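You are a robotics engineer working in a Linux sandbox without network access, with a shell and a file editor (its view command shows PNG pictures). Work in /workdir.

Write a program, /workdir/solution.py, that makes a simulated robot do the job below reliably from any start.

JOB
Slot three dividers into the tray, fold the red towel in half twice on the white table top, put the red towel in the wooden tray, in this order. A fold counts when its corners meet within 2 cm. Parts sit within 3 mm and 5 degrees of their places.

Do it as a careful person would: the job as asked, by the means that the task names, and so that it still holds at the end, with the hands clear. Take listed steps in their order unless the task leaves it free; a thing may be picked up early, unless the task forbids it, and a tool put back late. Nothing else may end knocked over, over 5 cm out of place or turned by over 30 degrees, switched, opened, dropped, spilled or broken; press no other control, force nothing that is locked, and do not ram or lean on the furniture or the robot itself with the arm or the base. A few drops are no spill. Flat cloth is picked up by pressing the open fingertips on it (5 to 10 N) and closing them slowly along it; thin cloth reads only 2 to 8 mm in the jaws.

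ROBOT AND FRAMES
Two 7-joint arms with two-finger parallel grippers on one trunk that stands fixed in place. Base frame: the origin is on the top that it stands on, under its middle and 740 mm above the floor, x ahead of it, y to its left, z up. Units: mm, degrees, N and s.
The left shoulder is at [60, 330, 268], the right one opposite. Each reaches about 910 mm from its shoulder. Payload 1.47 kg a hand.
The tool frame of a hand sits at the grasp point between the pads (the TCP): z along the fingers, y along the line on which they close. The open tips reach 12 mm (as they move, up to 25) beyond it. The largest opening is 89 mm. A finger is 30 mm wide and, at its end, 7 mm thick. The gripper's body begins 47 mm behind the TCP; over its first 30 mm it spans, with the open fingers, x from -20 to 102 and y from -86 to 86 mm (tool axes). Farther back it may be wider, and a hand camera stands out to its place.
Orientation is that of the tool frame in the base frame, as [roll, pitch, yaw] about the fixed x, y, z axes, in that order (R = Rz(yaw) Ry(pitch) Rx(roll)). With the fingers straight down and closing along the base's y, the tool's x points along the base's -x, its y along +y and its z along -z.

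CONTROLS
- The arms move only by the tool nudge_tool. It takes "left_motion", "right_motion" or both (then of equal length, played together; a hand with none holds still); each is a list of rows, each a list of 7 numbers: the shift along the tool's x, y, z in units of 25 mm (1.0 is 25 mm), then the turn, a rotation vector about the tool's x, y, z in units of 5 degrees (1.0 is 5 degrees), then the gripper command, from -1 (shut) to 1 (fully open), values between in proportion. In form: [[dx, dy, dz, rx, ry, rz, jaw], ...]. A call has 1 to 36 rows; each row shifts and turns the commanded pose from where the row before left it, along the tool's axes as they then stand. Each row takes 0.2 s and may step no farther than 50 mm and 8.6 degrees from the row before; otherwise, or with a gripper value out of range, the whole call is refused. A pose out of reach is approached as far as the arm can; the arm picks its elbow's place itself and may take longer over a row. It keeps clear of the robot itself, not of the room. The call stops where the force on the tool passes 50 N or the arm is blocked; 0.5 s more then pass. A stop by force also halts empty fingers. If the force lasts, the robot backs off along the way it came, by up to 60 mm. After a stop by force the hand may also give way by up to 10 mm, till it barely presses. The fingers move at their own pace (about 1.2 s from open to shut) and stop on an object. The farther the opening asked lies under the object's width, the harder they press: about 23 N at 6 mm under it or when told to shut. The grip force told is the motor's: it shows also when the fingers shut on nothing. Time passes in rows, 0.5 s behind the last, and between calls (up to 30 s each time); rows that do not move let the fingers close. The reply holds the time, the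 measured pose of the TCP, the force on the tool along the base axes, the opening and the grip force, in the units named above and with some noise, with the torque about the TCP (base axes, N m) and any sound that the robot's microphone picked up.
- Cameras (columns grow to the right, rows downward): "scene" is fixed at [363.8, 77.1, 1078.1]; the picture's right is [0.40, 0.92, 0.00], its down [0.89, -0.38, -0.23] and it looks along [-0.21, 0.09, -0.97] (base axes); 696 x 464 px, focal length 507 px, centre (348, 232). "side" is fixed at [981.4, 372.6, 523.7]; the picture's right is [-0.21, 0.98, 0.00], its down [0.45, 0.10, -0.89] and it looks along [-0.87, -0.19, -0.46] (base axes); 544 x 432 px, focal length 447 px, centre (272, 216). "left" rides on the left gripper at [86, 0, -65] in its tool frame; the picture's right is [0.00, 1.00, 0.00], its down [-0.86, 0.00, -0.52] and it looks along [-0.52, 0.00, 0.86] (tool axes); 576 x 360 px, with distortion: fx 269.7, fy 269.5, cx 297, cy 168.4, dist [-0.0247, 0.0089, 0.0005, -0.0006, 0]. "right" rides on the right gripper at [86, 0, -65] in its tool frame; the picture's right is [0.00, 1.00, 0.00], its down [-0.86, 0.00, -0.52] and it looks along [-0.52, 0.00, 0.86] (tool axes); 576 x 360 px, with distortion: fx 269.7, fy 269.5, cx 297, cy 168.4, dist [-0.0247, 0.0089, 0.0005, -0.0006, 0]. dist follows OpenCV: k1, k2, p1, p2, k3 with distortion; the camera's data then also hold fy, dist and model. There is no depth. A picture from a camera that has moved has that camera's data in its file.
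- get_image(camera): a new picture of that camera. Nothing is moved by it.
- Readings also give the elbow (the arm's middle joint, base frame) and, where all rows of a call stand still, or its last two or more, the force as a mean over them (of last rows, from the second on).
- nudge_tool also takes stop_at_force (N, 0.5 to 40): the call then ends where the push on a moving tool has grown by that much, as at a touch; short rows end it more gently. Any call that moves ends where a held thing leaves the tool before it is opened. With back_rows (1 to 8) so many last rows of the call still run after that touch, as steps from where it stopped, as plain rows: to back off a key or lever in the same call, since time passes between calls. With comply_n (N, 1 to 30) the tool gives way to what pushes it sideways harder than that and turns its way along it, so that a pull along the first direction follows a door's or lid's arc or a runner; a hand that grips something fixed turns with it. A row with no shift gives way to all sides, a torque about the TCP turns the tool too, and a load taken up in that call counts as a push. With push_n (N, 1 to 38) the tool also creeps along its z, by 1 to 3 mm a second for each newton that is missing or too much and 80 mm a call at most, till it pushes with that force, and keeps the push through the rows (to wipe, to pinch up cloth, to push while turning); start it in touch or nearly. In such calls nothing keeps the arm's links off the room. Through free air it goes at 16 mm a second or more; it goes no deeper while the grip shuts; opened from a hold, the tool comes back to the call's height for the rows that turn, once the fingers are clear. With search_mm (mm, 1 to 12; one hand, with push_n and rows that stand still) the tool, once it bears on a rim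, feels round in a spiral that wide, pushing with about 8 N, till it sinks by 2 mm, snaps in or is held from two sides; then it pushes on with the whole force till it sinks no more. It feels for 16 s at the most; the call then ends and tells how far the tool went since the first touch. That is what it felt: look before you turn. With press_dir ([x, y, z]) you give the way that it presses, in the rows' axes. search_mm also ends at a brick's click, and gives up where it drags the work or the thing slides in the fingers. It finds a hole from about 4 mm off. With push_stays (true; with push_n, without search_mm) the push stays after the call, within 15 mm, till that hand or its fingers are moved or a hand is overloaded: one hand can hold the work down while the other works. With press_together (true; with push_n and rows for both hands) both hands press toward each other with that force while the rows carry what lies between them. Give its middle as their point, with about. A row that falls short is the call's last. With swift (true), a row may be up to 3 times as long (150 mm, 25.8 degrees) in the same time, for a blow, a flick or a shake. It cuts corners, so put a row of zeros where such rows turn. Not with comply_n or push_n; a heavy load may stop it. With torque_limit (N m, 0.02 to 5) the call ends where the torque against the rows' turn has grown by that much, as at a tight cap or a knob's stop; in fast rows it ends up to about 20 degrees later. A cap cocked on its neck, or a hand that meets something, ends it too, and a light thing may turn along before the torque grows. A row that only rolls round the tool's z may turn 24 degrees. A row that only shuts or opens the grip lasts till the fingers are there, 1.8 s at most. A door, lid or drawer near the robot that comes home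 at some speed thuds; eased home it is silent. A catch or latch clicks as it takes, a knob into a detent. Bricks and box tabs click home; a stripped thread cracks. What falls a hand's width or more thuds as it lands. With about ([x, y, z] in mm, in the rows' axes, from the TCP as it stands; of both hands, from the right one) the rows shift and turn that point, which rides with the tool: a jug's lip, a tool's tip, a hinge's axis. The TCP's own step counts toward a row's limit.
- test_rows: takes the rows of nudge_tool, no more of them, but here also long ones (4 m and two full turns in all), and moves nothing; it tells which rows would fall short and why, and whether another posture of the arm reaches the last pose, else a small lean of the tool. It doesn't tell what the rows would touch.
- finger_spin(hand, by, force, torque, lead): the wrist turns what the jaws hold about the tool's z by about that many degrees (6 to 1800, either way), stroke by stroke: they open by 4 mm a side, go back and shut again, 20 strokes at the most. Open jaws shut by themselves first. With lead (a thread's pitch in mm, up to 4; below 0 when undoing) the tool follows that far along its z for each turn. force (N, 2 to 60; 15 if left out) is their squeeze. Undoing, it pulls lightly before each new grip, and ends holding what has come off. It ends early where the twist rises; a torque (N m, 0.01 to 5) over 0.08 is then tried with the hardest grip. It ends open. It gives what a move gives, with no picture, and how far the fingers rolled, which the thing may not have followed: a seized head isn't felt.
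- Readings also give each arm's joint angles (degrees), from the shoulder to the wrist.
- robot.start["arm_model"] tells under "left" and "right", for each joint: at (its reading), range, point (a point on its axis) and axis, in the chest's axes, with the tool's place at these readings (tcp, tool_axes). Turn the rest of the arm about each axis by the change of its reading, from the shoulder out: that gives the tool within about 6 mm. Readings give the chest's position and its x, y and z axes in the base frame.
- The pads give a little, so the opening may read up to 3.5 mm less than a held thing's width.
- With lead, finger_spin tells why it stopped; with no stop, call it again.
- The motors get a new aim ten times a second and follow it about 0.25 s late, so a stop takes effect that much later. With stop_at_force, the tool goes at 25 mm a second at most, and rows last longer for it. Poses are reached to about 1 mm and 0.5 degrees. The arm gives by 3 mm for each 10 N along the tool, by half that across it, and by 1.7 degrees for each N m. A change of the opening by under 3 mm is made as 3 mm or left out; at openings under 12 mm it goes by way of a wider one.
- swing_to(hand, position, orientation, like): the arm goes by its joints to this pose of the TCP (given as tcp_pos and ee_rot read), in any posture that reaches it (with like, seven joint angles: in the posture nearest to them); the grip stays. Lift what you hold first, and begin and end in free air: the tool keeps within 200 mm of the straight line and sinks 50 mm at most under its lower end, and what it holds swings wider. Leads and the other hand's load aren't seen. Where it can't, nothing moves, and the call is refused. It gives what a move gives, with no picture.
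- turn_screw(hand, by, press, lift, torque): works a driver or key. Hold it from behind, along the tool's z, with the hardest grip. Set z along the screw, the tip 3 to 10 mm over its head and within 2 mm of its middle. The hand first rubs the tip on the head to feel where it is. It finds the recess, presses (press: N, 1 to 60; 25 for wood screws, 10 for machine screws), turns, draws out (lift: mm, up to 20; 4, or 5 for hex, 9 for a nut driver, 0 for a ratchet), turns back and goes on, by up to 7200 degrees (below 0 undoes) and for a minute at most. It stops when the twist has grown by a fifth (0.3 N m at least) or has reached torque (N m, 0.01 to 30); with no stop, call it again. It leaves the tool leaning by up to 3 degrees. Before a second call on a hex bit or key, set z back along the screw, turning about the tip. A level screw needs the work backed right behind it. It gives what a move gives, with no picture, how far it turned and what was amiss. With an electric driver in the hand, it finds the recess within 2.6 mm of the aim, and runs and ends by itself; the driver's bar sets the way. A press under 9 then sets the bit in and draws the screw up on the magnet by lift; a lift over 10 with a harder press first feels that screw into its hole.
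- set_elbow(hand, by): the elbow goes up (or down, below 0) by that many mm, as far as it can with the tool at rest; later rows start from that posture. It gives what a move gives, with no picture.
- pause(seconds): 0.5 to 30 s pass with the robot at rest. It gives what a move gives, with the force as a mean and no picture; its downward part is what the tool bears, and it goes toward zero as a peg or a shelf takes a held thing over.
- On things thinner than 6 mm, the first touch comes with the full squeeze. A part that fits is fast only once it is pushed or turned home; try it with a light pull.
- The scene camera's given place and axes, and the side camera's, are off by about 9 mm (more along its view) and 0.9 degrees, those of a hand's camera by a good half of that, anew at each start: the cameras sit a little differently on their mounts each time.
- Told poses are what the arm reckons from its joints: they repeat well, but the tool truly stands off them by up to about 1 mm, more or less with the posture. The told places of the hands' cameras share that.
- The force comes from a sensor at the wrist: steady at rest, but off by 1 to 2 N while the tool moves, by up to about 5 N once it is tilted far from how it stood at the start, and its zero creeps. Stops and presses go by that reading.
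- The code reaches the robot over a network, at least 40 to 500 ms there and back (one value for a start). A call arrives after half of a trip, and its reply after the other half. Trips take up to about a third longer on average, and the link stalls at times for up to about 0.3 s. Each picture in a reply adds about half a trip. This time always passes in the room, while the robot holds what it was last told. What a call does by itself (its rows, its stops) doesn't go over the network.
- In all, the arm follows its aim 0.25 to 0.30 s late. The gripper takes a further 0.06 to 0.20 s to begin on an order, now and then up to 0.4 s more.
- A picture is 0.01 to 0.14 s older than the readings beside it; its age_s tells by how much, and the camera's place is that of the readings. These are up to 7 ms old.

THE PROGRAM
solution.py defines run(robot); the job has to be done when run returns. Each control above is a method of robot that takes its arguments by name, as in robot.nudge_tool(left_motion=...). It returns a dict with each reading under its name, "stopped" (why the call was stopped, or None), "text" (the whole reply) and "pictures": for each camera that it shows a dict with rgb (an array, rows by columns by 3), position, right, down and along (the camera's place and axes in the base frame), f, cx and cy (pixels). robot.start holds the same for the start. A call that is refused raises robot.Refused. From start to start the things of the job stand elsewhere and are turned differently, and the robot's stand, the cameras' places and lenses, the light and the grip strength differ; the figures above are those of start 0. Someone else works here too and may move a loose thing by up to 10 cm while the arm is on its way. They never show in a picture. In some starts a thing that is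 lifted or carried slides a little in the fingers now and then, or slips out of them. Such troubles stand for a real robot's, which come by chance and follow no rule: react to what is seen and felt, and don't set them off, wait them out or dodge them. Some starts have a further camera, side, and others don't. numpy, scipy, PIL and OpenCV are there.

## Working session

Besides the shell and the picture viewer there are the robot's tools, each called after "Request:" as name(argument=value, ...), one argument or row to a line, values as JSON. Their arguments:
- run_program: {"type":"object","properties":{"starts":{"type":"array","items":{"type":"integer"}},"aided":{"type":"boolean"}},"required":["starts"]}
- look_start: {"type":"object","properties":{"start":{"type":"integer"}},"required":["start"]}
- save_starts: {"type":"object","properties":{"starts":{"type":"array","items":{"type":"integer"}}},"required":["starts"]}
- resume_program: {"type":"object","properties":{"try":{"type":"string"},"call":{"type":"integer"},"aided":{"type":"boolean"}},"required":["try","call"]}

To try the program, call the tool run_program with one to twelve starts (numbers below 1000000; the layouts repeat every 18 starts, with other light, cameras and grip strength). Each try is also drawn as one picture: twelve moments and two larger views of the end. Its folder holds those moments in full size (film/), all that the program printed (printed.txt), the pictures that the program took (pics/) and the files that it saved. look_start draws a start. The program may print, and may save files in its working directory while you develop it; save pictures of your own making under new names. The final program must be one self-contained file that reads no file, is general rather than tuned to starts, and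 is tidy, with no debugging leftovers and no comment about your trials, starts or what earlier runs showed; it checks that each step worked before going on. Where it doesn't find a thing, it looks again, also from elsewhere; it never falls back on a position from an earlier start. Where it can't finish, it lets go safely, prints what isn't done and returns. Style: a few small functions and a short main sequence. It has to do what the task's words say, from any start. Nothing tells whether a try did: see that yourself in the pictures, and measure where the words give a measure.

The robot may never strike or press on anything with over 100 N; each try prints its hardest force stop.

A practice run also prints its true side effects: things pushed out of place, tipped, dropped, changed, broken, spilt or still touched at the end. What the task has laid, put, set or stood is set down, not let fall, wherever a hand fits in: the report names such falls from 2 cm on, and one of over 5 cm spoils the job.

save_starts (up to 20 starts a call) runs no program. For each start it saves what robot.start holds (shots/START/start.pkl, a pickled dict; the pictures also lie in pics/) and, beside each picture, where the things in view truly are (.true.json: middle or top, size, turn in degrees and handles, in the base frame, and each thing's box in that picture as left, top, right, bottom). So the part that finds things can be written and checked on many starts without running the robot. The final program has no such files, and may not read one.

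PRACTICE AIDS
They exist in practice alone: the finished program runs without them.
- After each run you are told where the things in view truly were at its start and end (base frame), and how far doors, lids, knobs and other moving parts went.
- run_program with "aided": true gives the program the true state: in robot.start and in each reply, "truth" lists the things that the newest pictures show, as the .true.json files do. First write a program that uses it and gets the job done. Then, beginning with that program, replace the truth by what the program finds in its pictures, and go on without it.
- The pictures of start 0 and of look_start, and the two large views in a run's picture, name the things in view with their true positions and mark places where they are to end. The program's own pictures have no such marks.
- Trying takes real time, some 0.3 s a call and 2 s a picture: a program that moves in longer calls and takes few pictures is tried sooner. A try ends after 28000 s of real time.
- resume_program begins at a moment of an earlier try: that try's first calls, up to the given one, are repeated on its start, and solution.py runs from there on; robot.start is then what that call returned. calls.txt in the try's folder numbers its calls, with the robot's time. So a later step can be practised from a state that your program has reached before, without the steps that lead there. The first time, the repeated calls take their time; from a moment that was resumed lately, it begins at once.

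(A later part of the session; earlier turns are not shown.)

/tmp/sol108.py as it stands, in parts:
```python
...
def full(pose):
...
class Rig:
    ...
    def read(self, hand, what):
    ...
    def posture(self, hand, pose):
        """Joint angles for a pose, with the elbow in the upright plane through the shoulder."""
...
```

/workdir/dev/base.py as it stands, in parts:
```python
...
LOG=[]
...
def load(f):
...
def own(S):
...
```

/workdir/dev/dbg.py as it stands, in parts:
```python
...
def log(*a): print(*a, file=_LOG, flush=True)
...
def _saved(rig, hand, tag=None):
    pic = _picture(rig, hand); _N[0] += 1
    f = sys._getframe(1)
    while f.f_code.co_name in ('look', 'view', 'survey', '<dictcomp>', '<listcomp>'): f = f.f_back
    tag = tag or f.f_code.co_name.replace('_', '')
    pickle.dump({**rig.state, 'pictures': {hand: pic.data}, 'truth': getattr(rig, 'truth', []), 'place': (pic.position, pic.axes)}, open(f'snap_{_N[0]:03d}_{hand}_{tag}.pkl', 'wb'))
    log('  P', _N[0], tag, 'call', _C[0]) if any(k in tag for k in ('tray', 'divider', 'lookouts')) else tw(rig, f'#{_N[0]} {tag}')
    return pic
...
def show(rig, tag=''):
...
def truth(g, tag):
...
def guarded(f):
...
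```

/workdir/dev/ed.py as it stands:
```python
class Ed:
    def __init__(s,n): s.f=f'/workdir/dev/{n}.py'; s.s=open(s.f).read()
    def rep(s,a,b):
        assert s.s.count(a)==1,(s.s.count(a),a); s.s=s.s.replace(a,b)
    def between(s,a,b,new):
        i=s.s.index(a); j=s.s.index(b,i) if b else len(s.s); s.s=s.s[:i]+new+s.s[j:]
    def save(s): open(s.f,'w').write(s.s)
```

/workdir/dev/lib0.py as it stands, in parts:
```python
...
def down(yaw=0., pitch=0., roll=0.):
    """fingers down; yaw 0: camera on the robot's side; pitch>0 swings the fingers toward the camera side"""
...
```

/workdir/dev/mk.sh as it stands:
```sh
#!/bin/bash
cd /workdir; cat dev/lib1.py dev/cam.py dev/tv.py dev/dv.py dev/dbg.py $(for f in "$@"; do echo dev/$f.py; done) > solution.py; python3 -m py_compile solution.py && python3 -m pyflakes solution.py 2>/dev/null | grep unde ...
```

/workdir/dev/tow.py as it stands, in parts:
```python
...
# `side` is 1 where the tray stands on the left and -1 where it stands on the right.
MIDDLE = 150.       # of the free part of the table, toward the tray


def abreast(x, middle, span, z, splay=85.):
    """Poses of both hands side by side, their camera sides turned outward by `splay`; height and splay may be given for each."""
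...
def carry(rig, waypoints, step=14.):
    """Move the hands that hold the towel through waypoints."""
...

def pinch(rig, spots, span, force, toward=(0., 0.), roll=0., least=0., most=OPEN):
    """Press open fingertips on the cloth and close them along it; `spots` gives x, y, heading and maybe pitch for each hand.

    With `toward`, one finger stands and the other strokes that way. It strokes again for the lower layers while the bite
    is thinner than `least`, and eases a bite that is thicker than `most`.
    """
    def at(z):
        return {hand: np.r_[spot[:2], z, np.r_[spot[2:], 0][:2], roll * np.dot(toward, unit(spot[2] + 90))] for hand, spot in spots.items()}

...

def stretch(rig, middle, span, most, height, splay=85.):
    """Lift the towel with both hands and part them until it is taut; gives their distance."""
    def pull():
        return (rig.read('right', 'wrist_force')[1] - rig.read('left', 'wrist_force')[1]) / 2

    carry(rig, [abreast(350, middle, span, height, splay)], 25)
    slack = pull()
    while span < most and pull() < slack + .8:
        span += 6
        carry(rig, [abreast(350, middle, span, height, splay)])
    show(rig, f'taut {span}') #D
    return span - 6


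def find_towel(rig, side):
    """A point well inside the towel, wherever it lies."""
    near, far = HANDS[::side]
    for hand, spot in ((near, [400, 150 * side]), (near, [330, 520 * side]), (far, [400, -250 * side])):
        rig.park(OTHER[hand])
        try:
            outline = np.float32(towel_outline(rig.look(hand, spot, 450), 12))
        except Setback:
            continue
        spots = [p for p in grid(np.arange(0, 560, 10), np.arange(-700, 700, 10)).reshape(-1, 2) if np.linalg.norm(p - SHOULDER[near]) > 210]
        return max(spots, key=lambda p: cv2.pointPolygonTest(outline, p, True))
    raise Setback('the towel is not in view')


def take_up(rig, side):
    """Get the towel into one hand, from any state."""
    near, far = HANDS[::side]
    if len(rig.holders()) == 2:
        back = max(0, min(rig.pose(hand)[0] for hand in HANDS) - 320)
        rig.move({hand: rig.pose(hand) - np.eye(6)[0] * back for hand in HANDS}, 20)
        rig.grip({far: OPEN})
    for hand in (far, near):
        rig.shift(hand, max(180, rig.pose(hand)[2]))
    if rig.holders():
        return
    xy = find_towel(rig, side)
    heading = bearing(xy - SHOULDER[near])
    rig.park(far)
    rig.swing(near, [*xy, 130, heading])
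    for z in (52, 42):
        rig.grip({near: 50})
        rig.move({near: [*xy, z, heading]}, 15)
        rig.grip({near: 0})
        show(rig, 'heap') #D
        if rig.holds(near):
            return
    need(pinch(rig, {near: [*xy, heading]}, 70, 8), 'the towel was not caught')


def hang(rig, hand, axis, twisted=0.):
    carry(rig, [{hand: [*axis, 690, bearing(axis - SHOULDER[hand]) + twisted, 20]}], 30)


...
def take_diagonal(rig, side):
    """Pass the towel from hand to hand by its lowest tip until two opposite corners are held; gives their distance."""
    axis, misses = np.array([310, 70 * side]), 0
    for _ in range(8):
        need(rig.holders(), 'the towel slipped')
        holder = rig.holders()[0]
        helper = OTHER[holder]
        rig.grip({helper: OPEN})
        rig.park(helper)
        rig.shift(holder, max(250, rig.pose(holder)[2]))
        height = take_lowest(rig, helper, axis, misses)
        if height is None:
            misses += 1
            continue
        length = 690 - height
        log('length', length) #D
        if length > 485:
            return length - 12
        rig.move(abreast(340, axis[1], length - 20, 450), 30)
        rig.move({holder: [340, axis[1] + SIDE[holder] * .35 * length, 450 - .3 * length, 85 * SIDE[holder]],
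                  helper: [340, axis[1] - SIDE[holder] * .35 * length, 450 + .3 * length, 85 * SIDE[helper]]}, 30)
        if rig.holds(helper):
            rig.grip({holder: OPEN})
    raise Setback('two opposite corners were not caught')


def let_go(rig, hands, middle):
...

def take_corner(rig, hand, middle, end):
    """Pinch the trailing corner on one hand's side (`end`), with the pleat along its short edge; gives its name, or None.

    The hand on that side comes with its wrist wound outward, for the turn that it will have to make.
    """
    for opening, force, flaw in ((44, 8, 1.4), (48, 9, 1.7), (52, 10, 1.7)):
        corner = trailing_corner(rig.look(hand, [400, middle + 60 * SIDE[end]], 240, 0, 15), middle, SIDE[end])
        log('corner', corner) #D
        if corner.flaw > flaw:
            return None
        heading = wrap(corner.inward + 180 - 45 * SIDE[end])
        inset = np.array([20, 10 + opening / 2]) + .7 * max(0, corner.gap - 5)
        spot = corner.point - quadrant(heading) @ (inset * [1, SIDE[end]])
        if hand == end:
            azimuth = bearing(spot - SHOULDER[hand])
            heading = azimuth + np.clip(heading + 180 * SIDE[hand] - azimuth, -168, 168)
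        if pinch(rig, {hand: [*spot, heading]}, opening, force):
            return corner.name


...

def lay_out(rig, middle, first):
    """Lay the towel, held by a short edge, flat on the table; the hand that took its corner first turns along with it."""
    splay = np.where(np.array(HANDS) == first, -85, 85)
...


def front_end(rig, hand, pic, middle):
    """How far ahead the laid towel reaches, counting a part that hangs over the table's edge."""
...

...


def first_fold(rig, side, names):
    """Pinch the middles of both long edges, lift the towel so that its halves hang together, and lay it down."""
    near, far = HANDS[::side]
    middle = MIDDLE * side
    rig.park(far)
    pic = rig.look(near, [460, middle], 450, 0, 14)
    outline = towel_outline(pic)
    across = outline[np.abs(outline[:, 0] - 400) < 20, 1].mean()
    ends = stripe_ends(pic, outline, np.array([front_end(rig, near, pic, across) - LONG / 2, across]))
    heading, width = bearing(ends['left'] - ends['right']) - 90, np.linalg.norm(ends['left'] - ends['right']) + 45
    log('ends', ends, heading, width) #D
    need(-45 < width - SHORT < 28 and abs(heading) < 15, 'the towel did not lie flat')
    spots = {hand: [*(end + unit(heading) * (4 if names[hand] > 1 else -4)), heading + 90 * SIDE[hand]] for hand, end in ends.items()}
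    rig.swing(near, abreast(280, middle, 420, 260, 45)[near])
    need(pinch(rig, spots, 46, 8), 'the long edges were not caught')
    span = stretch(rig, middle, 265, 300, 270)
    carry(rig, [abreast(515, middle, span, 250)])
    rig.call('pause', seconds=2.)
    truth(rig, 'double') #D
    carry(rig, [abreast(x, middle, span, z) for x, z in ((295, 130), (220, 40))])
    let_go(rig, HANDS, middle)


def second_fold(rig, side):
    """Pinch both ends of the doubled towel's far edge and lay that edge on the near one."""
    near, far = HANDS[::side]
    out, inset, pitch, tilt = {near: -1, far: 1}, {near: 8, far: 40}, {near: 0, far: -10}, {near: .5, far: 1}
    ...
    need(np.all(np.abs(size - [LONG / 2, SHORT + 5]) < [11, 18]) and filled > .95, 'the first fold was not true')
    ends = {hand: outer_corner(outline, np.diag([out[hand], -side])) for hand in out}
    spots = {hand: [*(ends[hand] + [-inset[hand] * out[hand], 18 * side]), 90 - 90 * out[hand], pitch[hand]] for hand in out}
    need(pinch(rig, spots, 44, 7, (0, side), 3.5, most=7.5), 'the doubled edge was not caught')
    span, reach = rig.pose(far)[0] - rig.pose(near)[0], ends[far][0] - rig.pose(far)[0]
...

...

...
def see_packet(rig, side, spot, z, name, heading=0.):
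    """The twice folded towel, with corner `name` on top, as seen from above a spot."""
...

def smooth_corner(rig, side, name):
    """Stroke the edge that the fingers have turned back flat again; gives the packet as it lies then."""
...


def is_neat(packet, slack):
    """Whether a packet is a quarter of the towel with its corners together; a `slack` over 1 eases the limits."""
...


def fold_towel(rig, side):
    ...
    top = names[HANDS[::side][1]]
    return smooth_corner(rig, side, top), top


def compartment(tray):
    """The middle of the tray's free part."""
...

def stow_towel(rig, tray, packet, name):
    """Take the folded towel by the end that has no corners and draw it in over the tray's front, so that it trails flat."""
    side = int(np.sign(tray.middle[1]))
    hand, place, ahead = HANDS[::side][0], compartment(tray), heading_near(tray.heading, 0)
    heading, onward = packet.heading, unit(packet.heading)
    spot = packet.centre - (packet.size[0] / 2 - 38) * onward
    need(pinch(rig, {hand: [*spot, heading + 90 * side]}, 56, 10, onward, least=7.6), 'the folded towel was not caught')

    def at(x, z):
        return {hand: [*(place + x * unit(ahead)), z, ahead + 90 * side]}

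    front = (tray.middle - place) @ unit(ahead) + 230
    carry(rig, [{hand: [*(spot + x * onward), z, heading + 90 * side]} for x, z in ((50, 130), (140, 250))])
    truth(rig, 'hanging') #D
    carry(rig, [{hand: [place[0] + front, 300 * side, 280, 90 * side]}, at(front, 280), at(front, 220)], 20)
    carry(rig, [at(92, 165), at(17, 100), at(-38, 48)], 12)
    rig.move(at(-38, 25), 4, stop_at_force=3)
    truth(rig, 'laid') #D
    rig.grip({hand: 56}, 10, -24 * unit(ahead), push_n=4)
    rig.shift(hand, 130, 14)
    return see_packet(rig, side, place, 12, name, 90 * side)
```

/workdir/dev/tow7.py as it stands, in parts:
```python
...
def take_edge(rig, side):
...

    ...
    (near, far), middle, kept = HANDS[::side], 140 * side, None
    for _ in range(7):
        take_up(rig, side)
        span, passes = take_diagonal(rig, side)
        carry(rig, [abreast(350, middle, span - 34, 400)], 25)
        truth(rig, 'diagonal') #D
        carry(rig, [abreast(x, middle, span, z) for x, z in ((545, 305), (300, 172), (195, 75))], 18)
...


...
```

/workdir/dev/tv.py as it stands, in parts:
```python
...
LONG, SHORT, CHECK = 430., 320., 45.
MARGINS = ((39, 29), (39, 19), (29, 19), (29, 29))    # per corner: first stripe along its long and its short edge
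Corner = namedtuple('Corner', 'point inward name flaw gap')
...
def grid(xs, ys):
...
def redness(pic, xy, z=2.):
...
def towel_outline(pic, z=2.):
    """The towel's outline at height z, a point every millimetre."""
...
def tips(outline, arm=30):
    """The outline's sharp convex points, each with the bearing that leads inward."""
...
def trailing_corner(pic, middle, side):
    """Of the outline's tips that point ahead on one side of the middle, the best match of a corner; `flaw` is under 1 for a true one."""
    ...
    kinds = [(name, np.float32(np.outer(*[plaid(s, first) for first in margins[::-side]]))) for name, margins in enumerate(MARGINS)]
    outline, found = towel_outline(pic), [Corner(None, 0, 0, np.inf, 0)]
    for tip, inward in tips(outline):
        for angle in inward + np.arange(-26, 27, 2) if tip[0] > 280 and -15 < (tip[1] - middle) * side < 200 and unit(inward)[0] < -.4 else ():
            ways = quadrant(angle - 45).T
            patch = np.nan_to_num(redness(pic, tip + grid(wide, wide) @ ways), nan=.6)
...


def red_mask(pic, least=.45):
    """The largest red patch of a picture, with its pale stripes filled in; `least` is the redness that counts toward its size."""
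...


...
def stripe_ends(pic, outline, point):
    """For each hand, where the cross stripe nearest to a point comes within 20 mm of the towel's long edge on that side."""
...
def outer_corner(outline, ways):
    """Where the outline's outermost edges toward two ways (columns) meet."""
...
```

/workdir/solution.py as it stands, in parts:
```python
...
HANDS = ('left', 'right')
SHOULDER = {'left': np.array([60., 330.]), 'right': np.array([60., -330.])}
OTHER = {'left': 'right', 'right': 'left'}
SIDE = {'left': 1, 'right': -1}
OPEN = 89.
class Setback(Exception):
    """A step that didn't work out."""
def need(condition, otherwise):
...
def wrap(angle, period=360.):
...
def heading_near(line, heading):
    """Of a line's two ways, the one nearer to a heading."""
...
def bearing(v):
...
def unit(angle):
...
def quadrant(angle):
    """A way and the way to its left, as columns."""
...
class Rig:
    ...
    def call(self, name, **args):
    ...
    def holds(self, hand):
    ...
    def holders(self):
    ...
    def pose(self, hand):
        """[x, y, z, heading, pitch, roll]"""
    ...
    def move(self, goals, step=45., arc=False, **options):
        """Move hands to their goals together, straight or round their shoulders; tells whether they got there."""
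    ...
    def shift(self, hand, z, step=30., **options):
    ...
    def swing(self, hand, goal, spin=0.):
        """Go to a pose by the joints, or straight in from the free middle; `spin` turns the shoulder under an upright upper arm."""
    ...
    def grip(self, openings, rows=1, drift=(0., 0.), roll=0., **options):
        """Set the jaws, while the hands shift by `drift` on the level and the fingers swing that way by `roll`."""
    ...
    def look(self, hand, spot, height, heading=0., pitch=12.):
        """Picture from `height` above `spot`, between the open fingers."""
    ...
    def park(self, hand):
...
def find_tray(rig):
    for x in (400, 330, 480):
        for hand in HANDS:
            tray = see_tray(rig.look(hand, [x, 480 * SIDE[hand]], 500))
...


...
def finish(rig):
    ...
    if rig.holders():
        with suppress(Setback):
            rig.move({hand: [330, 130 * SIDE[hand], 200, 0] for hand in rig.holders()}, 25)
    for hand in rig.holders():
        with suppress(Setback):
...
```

View /workdir/view/a.png

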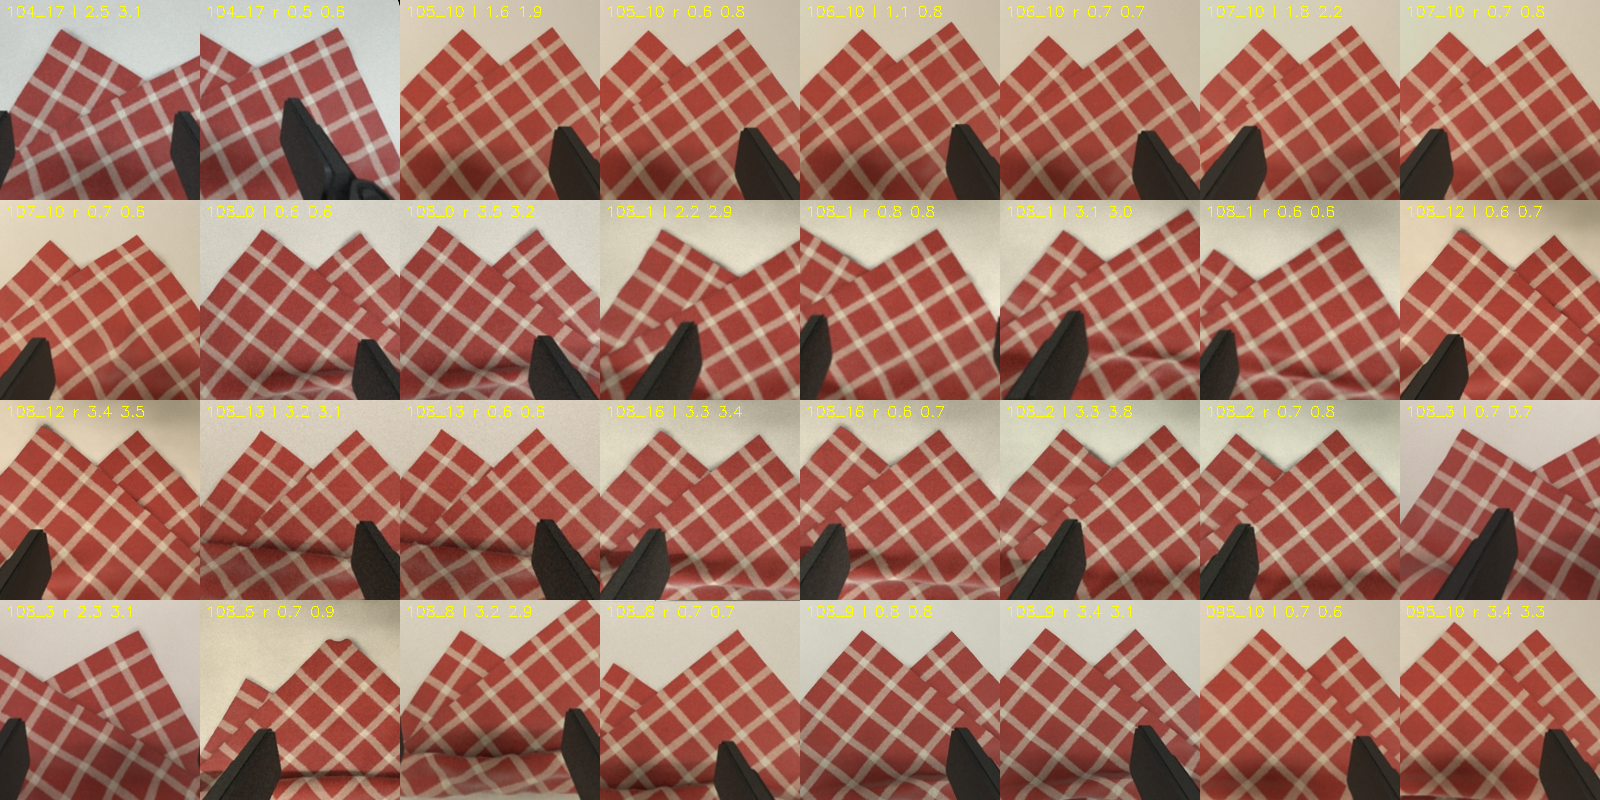

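```bash
cd /workdir/dev; cat > t44.py <<'E'
exec(open('/workdir/dev/base.py').read())
for f in sorted(glob.glob('/workdir/runs/108*/snap_*left_*genexpr*')):
    S=pickle.load(open(f,'rb'))
    if abs(S['left_tcp_pos'][2]-130)<10: print(f[14:36],round((S['right_wrist_force'][1]-S['left_wrist_force'][1])/2,1),round(S['left_tcp_pos'][1]-S['right_tcp_pos'][1]))
class R: start=pickle.load(open('/workdir/shots/1/start.pkl','rb'))
g=Rig(R); print(R.start['arm_model']['right']['range'])
for p in ([126,-725,150,0],[126,-645,125,0],[126,-560,75,0],[126,-514,48,0],[126,-514,30,0],[126,-514,130,0],[146,-514,130,0],[126,-514,130,-90],[260,-240,180,-142],[195,-305,85,-85],[240,-160,30,0]):
    print(p,g.posture('right',full(p)))
E
python t44.py; grep -h "prelook\|^names" ../runs/10[4-7]*/log.txt | cut -c1-120; grep -h "taut" ../runs/108*/log.txt | cut -c1-150 | head -12
```

```text
108_start0/snap_032_le 0.4 532
108_start0/snap_039_le 0.3 520
108_start1/snap_032_le 0.3 518
108_start1/snap_050_le 0.1 512
108_start12/snap_032_l -0.2 519
108_start13/snap_032_l 0.3 519
108_start13/snap_057_l 0.5 515
108_start16/snap_055_l 0.8 517
108_start16/snap_061_l 0.3 516
108_start2/snap_059_le 0.3 533
108_start3/snap_036_le 0.4 503
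108_start5/snap_050_le 0.2 515
108_start8/snap_038_le 0.1 522
108_start8/snap_053_le 0.2 509
108_start9/snap_031_le 0.6 520
108_start9/snap_038_le 0.4 510
[[-175.0, 175.0], [-116.0, 118.0], [-175.0, 175.0], [-3.0, 181.0], [-175.0, 175.0], [-95.0, 178.0], [-175.0, 175.0]]
[126, -725, 150, 0] [-80.5  -7.    0.  138.4  -0.   48.6 -80.5]
[126, -645, 125, 0] [-78.2 -19.7   0.  155.2  -0.   44.5 -78.2]
[126, -560, 75, 0] [-74.  -31.2   0.  173.6  -0.   37.6 -74. ]
[126, -514, 48, 0] [-70.3 -37.4   0.  182.6  -0.   35.5 -70.3]
[126, -514, 30, 0] [-70.3 -30.3   0.  183.3  -0.   27.5 -70.3]
[126, -514, 130, 0] [-70.3 -54.    0.  173.8  -0.   62.4 -70.3]
[146, -514, 130, 0] [-65.  -49.9   0.  172.   -0.   61.1 -65. ]
[126, -514, 130, -90] [-70.3 -54.    0.  173.8  -0.   62.4  19.7]
[260, -240, 180, -142] [ 24.2 -36.4   0.  155.2  -0.   75.3 166.2]
[195, -305, 85, -85] [ 10.5 -38.6   0.  173.5  -0.   66.2  95.5]
[240, -160, 30, 0] [ 43.3 -16.    0.  173.7  -0.   22.3  43.4]
names {'left': 1, 'right': 0} 717
prelook Corner(point=array([407.8,  76.6]), inward=173.2110626719034, name=2, flaw=0.7599812, gap=4.47213595499957)
names {'right': 0, 'left': 1} 18
prelook Corner(point=array([399.7,  80.8]), inward=175.88324260083812, name=2, flaw=0.6978035, gap=2.82842712474617)
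names {'left': 3, 'right': 2} 50
  S taut 370 t 379.9 call 208 | l [350 335 400  85   0   0] F[-0.4, -0.9, 0.0] w2.4 | r [350 -34 400 -85   0   0] F[0.0, 1.7, -0.3] w2.0 
  S taut 282 t 430.8 call 229 | l [350 291 480 -85   0   0] F[-0.6, -2.0, -0.2] w2.4 | r [350  10 479 -85   0   0] F[0.4, 2.3, -0.3] w2.8 
  S taut 283 t 493.9 call 256 | l [350 291 270  85   0   0] F[-0.2, -3.9, -0.5] w2.4 | r [350  10 271 -85   0   0] F[0.3, 4.4, -0.5] w2.8 
  S taut 376 t 303.5 call 184 | l [350  38 400  85   0   0] F[-0.2, -1.5, -0.4] w1.5 | r [ 351 -338  400  -85    0    0] F[0.3, 1.6, 0.1] w3.0 
  S taut 282 t 350.4 call 203 | l [350  -9 480  85   0   0] F[0.0, -2.0, 0.0] w2.3 | r [ 350 -290  481   85    0    0] F[0.1, 2.2, -0.1] w3.0 
  S taut 358 t 525.6 call 293 | l [350  29 400  85   0   0] F[0.3, -1.0, -0.1] w1.9 | r [ 350 -329  400  -85    0    0] F[0.2, 1.3, 0.0] w2.7 
  S taut 282 t 577.1 call 314 | l [350  -9 481  85   0   0] F[0.0, -1.9, -0.2] w2.3 | r [ 350 -291  479   85    0    0] F[0.0, 2.3, -0.1] w2.7 
  S taut 277 t 628.8 call 339 | l [350 -12 270  85   0   0] F[0.0, -3.1, 0.2] w2.3 | r [ 349 -288  270  -85   -1    0] F[0.1, 3.4, -0.2] w2.3 
  S taut 364 t 363.8 call 167 | l [350  32 400  85   0   0] F[0.0, -2.5, -0.3] w1.6 | r [ 350 -331  400  -85    0    0] F[-0.6, 2.4, -0.2] w2.5 
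  S taut 364 t 317.8 call 179 | l [350 331 400  85   0   0] F[0.1, -2.6, -0.5] w2.3 | r [349 -32 400 -85   0   0] F[0.2, 2.7, -0.3] w1.7 
  S taut 370 t 521.9 call 271 | l [351  35 400  85   0   0] F[0.2, -1.4, -0.7] w1.7 | r [ 350 -334  400  -85    0    0] F[0.1, 1.8, -0.6] w2.5 
  S taut 282 t 588.6 call 294 | l [350  -9 480  85   0   0] F[0.2, -1.6, -0.5] w2.5 | r [ 349 -290  480   85    0    0] F[-0.3, 2.0, -0.1] w2.5 
```

```bash
cd /workdir/dev; cp tow.py tow9.py; cp tv.py tv9.py; cat > ed1.py <<'E'
from ed import Ed
e=Ed('tv')
e.rep("""    outline, found = towel_outline(pic), [Corner(None, 0, 0, np.inf, 0)]
    for tip, inward in tips(outline):
        for angle in inward + np.arange(-26, 27, 2) if tip[0] > 280 and -15 < (tip[1] - middle) * side < 200 and unit(inward)[0] < -.4 else ():
""","""    outline, found = towel_outline(pic), [Corner(None, 0, 0, np.inf, 0)]
    for tip, inward in tips(outline):
        for angle in inward + np.arange(-26, 27, 2) if tip[0] > 280 and -15 < (tip[1] - middle) * side < 240 and unit(inward)[0] < -.4 else ():
""")
e.rep("""def red_mask(""",'''def lies_on_top(pic, corner, side):
    """Whether a trailing corner's pattern goes on along its long edge, where it crosses the other flap."""
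    long, short = np.arange(60, 170., 2), np.arange(3, 50., 2)
    pattern = np.outer(*map(plaid, (long, short), MARGINS[corner.name]))
    patches = [redness(pic, corner.point + grid(long + shift, short) @ unit(corner.inward + angle + side * np.array([45, -45])).T)
               for angle in range(-5, 6) for shift in (-3, 0, 3)]
    log('top', min(np.nanmean((np.clip(patch / max(.5, np.nanpercentile(patch, 80)), 0, 1) - pattern) ** 2) for patch in patches) ** .5 / .15) #D
    return min(np.nanmean((np.clip(patch / max(.5, np.nanpercentile(patch, 80)), 0, 1) - pattern) ** 2) for patch in patches) < .16 ** 2


def red_mask(''')
e.save()
e=Ed('tow')
e.between('def pinch(','def stretch(','''def press(rig, spots, span, force, toward=(0., 0.), roll=0.):
    """Press the fingertips on the cloth, `span` apart; `spots` gives x, y, heading and maybe pitch for each hand.

    `roll` raises the fingertip that stands `toward` one side.
    """
    def at(z):
        return {hand: np.r_[spot[:2], z, np.r_[spot[2:], 0][:2], roll * np.dot(toward, unit(spot[2] + 90))] for hand, spot in spots.items()}

    for hand, above in at(120).items():
        rig.jaw[hand] = span
        if np.linalg.norm(rig.pose(hand)[:3] - above[:3]) > 70:
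            rig.swing(hand, above)
    need(rig.move(at(80), 25) and rig.move(at(48), 25), 'the hand did not reach the towel')
    rig.move(at(8), 4, stop_at_force=4)
    rig.grip(dict.fromkeys(spots, span), 4, push_n=force)


def pinch(rig, spots, span, force, toward=(0., 0.), roll=0.):
    """Close the fingertips along the cloth and lift it a little; with `toward`, one finger stands and the other strokes that way."""
    press(rig, spots, span, force, toward, roll)
    if rig.grip(dict.fromkeys(spots, 0), 13, np.multiply(toward, span / 2 - 2), 1.3 * roll, push_n=force):
        rig.grip(dict.fromkeys(spots, 0), 3, push_n=force)
    show(rig, 'closed') #D
    rig.move({hand: np.r_[rig.pose(hand)[:2], 48, spot[2:]] for hand, spot in spots.items()}, 8)
    show(rig, 'pinched') #D
    return all(map(rig.holds, spots))


def iron(rig, hand, spot, way):
    """Hold the cloth down with one fingertip and slide the other one away from it."""
    press(rig, {hand: [*spot, heading_near(bearing(way) + 90, 0)]}, 13, 8, way, 2)
    rig.grip({hand: 81}, 13, 34 * way, push_n=8)
    show(rig, 'ironed') #D
    rig.shift(hand, 85)
    truth(rig, 'ironed') #D


''')
e.between('def find_towel(','def hang(','''def find_tip(rig, side):
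    """The towel's foremost tip, wherever it lies, and the bearing that leads inward from it."""
    near, far = HANDS[::side]
    for hand, spot in ((near, [400, 150 * side]), (near, [330, 520 * side]), (far, [400, -250 * side])):
        rig.park(OTHER[hand])
        with suppress(Setback):
            outline = towel_outline(rig.look(hand, spot, 450), 8)
            tip = outline[np.argmax(outline @ [1, .3 * side])]
            if abs(tip[1] - spot[1]) < 300:
                return tip, bearing(outline[np.linalg.norm(outline - tip, axis=1) < 70].mean(0) - tip)
    raise Setback('the towel is not in view')


def take_up(rig, side, keep=None):
    """Get the towel into one hand, from any state; a hold low over the table is given up, except that of the hand to `keep`."""
    near, far = HANDS[::side]
    for hand in (far, near):
        if rig.pose(hand)[2] < 200 and not (hand == keep and rig.holds(hand)):
            rig.grip({hand: max(60, rig.jaw[hand])})
            rig.shift(hand, max(150, rig.pose(hand)[2]))
            rig.park(hand)
    if len(rig.holders()) == 2:
        rig.grip({near: OPEN})
    for inside in (33, 40, 50, 65):
        if rig.holders():
            return
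        tip, inward = find_tip(rig, side)
        spot = tip + inside * unit(inward)
        log('tip', tip, inward) #D
        hand = near if np.linalg.norm(spot - SHOULDER[near]) < 680 else far
        rig.park(OTHER[hand])
        if not pinch(rig, {hand: [*spot, heading_near(inward, bearing(spot - SHOULDER[hand]))]}, inside + 17, 8):
            rig.shift(hand, 150)
    need(rig.holders(), 'the towel was not caught')


def put_down(rig):
    """Lower what the hands hold to the middle of the table and let go."""
    hands = rig.holders()
    if hands:
        rig.move({hand: [330, 130 * SIDE[hand], 200, 0] for hand in hands}, 25)
    for hand in hands:
        rig.shift(hand, 35, 5, stop_at_force=6)
        rig.grip({hand: 60})


''')
e.rep("""    for _ in range(8):
        need(rig.holders(), 'the towel slipped')
        holder = rig.holders()[0]
""","""    for _ in range(7):
        if not rig.holders():
            take_up(rig, side)
        holder = rig.holders()[0]
""")
e.rep("            return length - 12\n","            return length\n")
e.rep("gives their distance.\"\"\"\n    axis, misses","gives about their distance.\"\"\"\n    axis, misses")
e.rep("    raise Setback('two opposite corners were not caught')","    put_down(rig)\n    raise Setback('two opposite corners were not caught')")
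e.between('def take_corner(','def lay_out(','''def view_corners(rig, hand, middle, end):
    return rig.look(hand, [400, middle + 60 * SIDE[end]], 240, 0, 15)


def take_corner(rig, hand, middle, end):
    """Pinch the trailing corner on one hand's side (`end`), with the pleat along its short edge; gives its name, or None.

    The hand on that side comes with its wrist wound outward, for the turn that it will have to make.
    """
    for opening, force, flaw in ((44, 8, 1.4), (48, 9, 1.7), (52, 10, 1.7)):
        corner = trailing_corner(view_corners(rig, hand, middle, end), middle, SIDE[end])
        log('corner', corner) #D
        if corner.flaw > flaw:
            return None
        heading = wrap(corner.inward + 180 - 45 * SIDE[end])
        inset = np.array([20, 10 + opening / 2]) + .7 * max(0, corner.gap - 5)
        spot = corner.point - quadrant(heading) @ (inset * [1, SIDE[end]])
        if hand == end:
            azimuth = bearing(spot - SHOULDER[hand])
            heading = azimuth + np.clip(heading + 180 * SIDE[hand] - azimuth, -168, 168)
        if pinch(rig, {hand: [*spot, heading]}, opening, force):
            return corner.name


def draw_diagonal(rig, middle, span):
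    """Draw the towel, held by opposite corners, onto the table, so that the other two corners trail as flaps."""
    carry(rig, [abreast(350, middle, span - 80, 400)], 25)
    span = stretch(rig, middle, span - 54, span, 400) - 6
    carry(rig, [abreast(x, middle, span, z) for x, z in ((545, 305), (300, 172), (195, 75))], 18)


def take_flaps(rig, upper, middle):
    """Let go of the drawn towel and take both flaps, the upper one first; tells whether that worked."""
    let_go(rig, HANDS, middle)
    if take_corner(rig, upper, middle, upper) is None:
        return False
    carry(rig, [{upper: abreast(260, middle, 280, 130)[upper]}], 25)
    return take_corner(rig, OTHER[upper], middle, OTHER[upper]) is not None


def take_short_edge(rig, first, middle):
    """With a long edge held, draw the corner under one hand onto the table and take it with the other; gives its name, or None."""
    second = OTHER[first]
    rise = 170 * (np.array(HANDS) == second)
    carry(rig, [abreast(300, middle, 310, 200)], 25)
    span = np.sqrt(stretch(rig, middle, 322, 420, 400) ** 2 - 170 ** 2)
    carry(rig, [abreast(545, middle, span, 320 + rise)], 20)
    carry(rig, [abreast(x, middle, span, z) for x, z in ((300, 180 + rise), (195, 85 + rise), (195, 85))], 18)
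    let_go(rig, [second], middle)
    return take_corner(rig, second, middle - 45 * SIDE[first], first)


def take_edge(rig, side):
    """Get the ends of a short edge into the hands; gives the name of each hand's corner and the hand that took its corner first.

    A tip taken in the air is twisted, so each hand swaps it for a corner that trails flat as the towel is drawn onto the table.
    The first hand has to take the upper flap, or the other one would hook over the edge. The far hand is to hold an even corner:
    those stick out a little and stay flat, as the second fold needs it. Where that doesn't suit, the other diagonal does.
    """
    (near, far), middle, span = HANDS[::side], 140 * side, None
    for attempt in range(8):
        if not span:
            take_up(rig, side, far if attempt else None)
            span, first = take_diagonal(rig, side), near
        draw_diagonal(rig, middle, span)
        let_go(rig, [first], middle)
        pic, span = view_corners(rig, first, middle, first), None
        flap = trailing_corner(pic, middle, SIDE[first])
        log('flap', first, flap, rig.state['t']) #D
        if flap.flaw > 1.4:
            continue
        upper = first if lies_on_top(pic, flap, SIDE[first]) else OTHER[first]
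        if upper != first or flap.name % 2 != (first == near):
            span, first = take_flaps(rig, upper, middle) and 450, upper
        elif take_corner(rig, first, middle, first) is not None:
            name = take_short_edge(rig, first, MIDDLE * side)
            if name is not None and name % 2 == (first == far):
                return {OTHER[first]: name, first: name ^ 1}, first
    raise Setback('a short edge was not caught')


''')
e.between('def front_end(','def second_fold(','''def first_fold(rig, side, names):
    """Pinch the middles of both long edges, lift the towel so that its halves hang together, and lay it down."""
    (near, far), middle = HANDS[::side], MIDDLE * side
    for force in (8, 9, 10):
        rig.park(far)
        pic = rig.look(near, [460, middle], 450, 0, 14)
        outline = towel_outline(pic)
        ends = stripe_ends(pic, outline, np.array([HALFWAY, outline[np.abs(outline[:, 0] - HALFWAY) < 30, 1].mean()]))
        heading, width = bearing(ends['left'] - ends['right']) - 90, np.linalg.norm(ends['left'] - ends['right']) + 45
        log('ends', ends, heading, width) #D
        need(-45 < width - SHORT < 28 and abs(heading) < 15, 'the towel did not lie flat')
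        spots = {hand: [*(end + unit(heading) * (4 if names[hand] > 1 else -4)), heading + 90 * SIDE[hand]] for hand, end in ends.items()}
        rig.swing(near, abreast(280, middle, 420, 260, 45)[near])
        if pinch(rig, spots, 46, force):
            break
        let_go(rig, HANDS, middle)
    need(len(rig.holders()) == 2, 'the long edges were not caught')
    span = stretch(rig, middle, 259, 300, 270)
    carry(rig, [abreast(515, middle, span, 250)])
    rig.call('pause', seconds=2.)
    truth(rig, 'double') #D
    carry(rig, [abreast(x, middle, span, z) for x, z in ((295, 130), (220, 40))])
    let_go(rig, HANDS, middle)


''')
e.rep("MIDDLE = 150.       # of the free part of the table, toward the tray\n","MIDDLE = 150.       # of the free part of the table, toward the tray\nHALFWAY = 330.      # how far ahead the towel's middle comes to lie as it is laid out\n")
e.rep("""    ends = {hand: outer_corner(outline, np.diag([out[hand], -side])) for hand in out}
""","""    ends = {near: centre - quadrant(heading) @ (size / 2 * [1, side]), far: outer_corner(outline, np.diag([1, -side]))}
""")
e.rep(", 3.5, most=7.5)",", 3.5)")
e.between('def smooth_corner(','def is_neat(','''def smooth_edge(rig, side, name):
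    """Iron the edge flat where the fingers have curled it; gives the packet as it lies then."""
    hand, packet = HANDS[::side][0], see_packet(rig, side, np.array([320, 125 * side]), 6, name)
    for insides in ((packet.size[0] - 20, 48, 17), (30,), (15,)):
        ways = quadrant(packet.heading) * [1, side]
        for inside in insides:
            iron(rig, hand, packet.corner - ways @ [inside, 55], ways[:, 1])
        packet = see_packet(rig, side, packet.centre, 6, name)
        if packet.short[1] < 8 and packet.flaw < 1:
            break
    return packet


''')
e.rep("smooth_corner(rig, side, top)","smooth_edge(rig, side, top)")
e.between('def stow_towel(',None,'''def stow_towel(rig, tray, packet, name):
    """Take the folded towel by its second fold, which wraps all layers, and draw it in over the tray's outer rim, so that it trails flat."""
    side = int(np.sign(tray.middle[1]))
    hand, place, ahead = HANDS[::side][0], compartment(tray), heading_near(tray.heading, 0)
    ways = quadrant(packet.heading) * [1, side]
    spot = packet.centre + ways @ [15, 13 - packet.size[1] / 2]
    need(pinch(rig, {hand: [*spot, packet.heading]}, 58, 8, ways[:, 1], 3), 'the folded towel was not caught')

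    def at(outward, z):
        return {hand: [*(place + quadrant(ahead) @ [15, outward * side]), z, ahead]}

    carry(rig, [{hand: [*(spot + ways[:, 1] * outward), z, packet.heading]} for outward, z in ((55, 105), (120, 200))])
    truth(rig, 'hanging') #D
    carry(rig, [{hand: [340, 520 * side, 240, 0]}, at(175, 240), at(175, 155)], 20)
    carry(rig, [at(95, 125), at(10, 75), at(-33, 50)], 10)
    rig.move(at(-33, 25), 4, stop_at_force=3)
    show(rig, 'down'); truth(rig, 'laid') #D
    rig.grip({hand: 42}, 8, -18 * side * unit(ahead + 90), push_n=4)
    rig.shift(hand, 130, 14)
    return see_packet(rig, side, place, 12, name, 90 * side)
''')
e.save()
e=Ed('main')
e.between("    if rig.holders():\n        with suppress","    for hand in HANDS:","    with suppress(Setback):\n        put_down(rig)\n")
e.save()
E
python ed1.py; cat > cap.py <<'E'
class Late(Exception): pass
_take_up, _take_lowest, _is_neat, _stow = take_up, take_lowest, is_neat, stow_towel
def take_up(rig, *a):
    if rig.state['t'] > CAP: raise Late()
    _take_up(rig, *a)
def take_lowest(rig, *a):
    if rig.state['t'] > CAP + 60: raise Late()
    return _take_lowest(rig, *a)
def is_neat(packet, slack):
    log('NEAT', [s for s in (1, 1.3, 1.6, 2, 3, 99) if _is_neat(packet, s)][0])
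    return _is_neat(packet, 3)
CAP = 400
run = guarded(run)
E
sed -i "s/'look', 'view', 'survey'/'look', 'view', 'view_corners', 'survey'/" dbg.py; ./mk.sh div tow main cap; python -m pyflakes ../solution.py | head; cat > t45.py <<'E'
exec(open('/workdir/dev/base.py').read())
ims=[];labs=[]
for d in sorted(glob.glob('/workdir/runs/108*')):
    fs=sorted(glob.glob(d+'/snap_*findtowel*')); st=int(d.split('start')[1]); side=1 if st in (0,3,8,9,10,13,17) else -1
    if not fs: continue
    S,pic=load(fs[0]); C=own(S); outline=towel_outline(pic,8)
    tip = outline[np.argmax(outline @ [1, .3 * side])]; inward=bearing(outline[np.linalg.norm(outline - tip, axis=1) < 70].mean(0) - tip)
    spot=tip+33*unit(inward); dd=np.linalg.norm(C[:,:2]-spot,axis=1)
    print(st,tip,round(inward),spot,dd.argmin(),dd.min().round())
    for f in sorted(glob.glob(d+'/snap_*takecorner*'))[:1]:
        S,pic=load(f); h=list(S['pictures'])[0]; c=trailing_corner(pic,140*side,SIDE[h]); print('   ',lies_on_top(pic,c,SIDE[h]),LOG[-1])
E
python t45.py
```

```text
0 [347.8 179.6] -171 [315.2 174.5] 0 21.0
    True top 0.6300209374300868
1 [323.8 -63.4] -178 [290.9 -64.8] 2 26.0
    True top 0.7508230205533407
12 [394.9 -65.3] 174 [362. -62.] 2 30.0
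    False top 3.3919093859190608
13 [283.9 246.7] -146 [256.5 228.3] 0 29.0
    False top 3.153400492173448
16 [361.7 -59.1] -174 [328.9 -62.8] 2 22.0
    True top 0.5820661882894712
2 [346.7 -74.7] 171 [314.1 -69.5] 2 29.0
    True top 0.7277814465173394
3 [311.8 159.7] -151 [283.  143.5] 0 30.0
    False top 2.2898983428955715
4 [416.8 -99.4] 160 [385.8 -87.9] 2 28.0
5 [427.8 -46.5] -178 [394.8 -47.4] 2 25.0
    True top 0.7163744407944993
8 [271.6 275.3] -144 [245.  255.8] 0 25.0
    False top 3.1989318225745684
9 [312.9 245. ] -145 [285.9 226. ] 0 33.0
    True top 0.8178247235412649
python3.13: No module named pyflakes
```

```bash
cd /workdir/dev; python - <<'E'
from ed import Ed
e=Ed('tow')
e.rep("""    carry(rig, [abreast(300, middle, 310, 200)], 25)
    span = np.sqrt(stretch(rig, middle, 322, 420, 400) ** 2 - 170 ** 2)
""","""    span = np.linalg.norm(rig.pose(first)[:2] - rig.pose(second)[:2]) - 25
    carry(rig, [abreast(300, middle, span - 20, 200)], 25)
    span = np.sqrt(stretch(rig, middle, span, 420, 400) ** 2 - 170 ** 2)
""")
e.save()
E
./mk.sh div tow main cap; cat > undef.py <<'E'
import ast,builtins,sys
t=ast.parse(open(sys.argv[1]).read())
defs=set(dir(builtins)); uses={}
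for n in ast.walk(t):
    if isinstance(n,(ast.FunctionDef,ast.ClassDef)): defs.add(n.name)
    if isinstance(n,ast.arg): defs.add(n.arg)
    if isinstance(n,ast.ExceptHandler) and n.name: defs.add(n.name)
    if isinstance(n,ast.alias): defs.add((n.asname or n.name).split('.')[0])
    if isinstance(n,ast.Name):
        if isinstance(n.ctx,ast.Load): uses[n.id]=1
        else: defs.add(n.id)
    if isinstance(n,ast.Attribute): uses['.'+n.attr]=1
print('undefined',[u for u in uses if u[0]!='.' and u not in defs])
print('unused',[d for d in defs-set(dir(builtins)) if d not in uses and '.'+d not in uses])
E
python undef.py ../solution.py
```

```text
undefined []
unused ['resumed', 'time', 'START', 'variant', '_stow', '__init__', '_']
```

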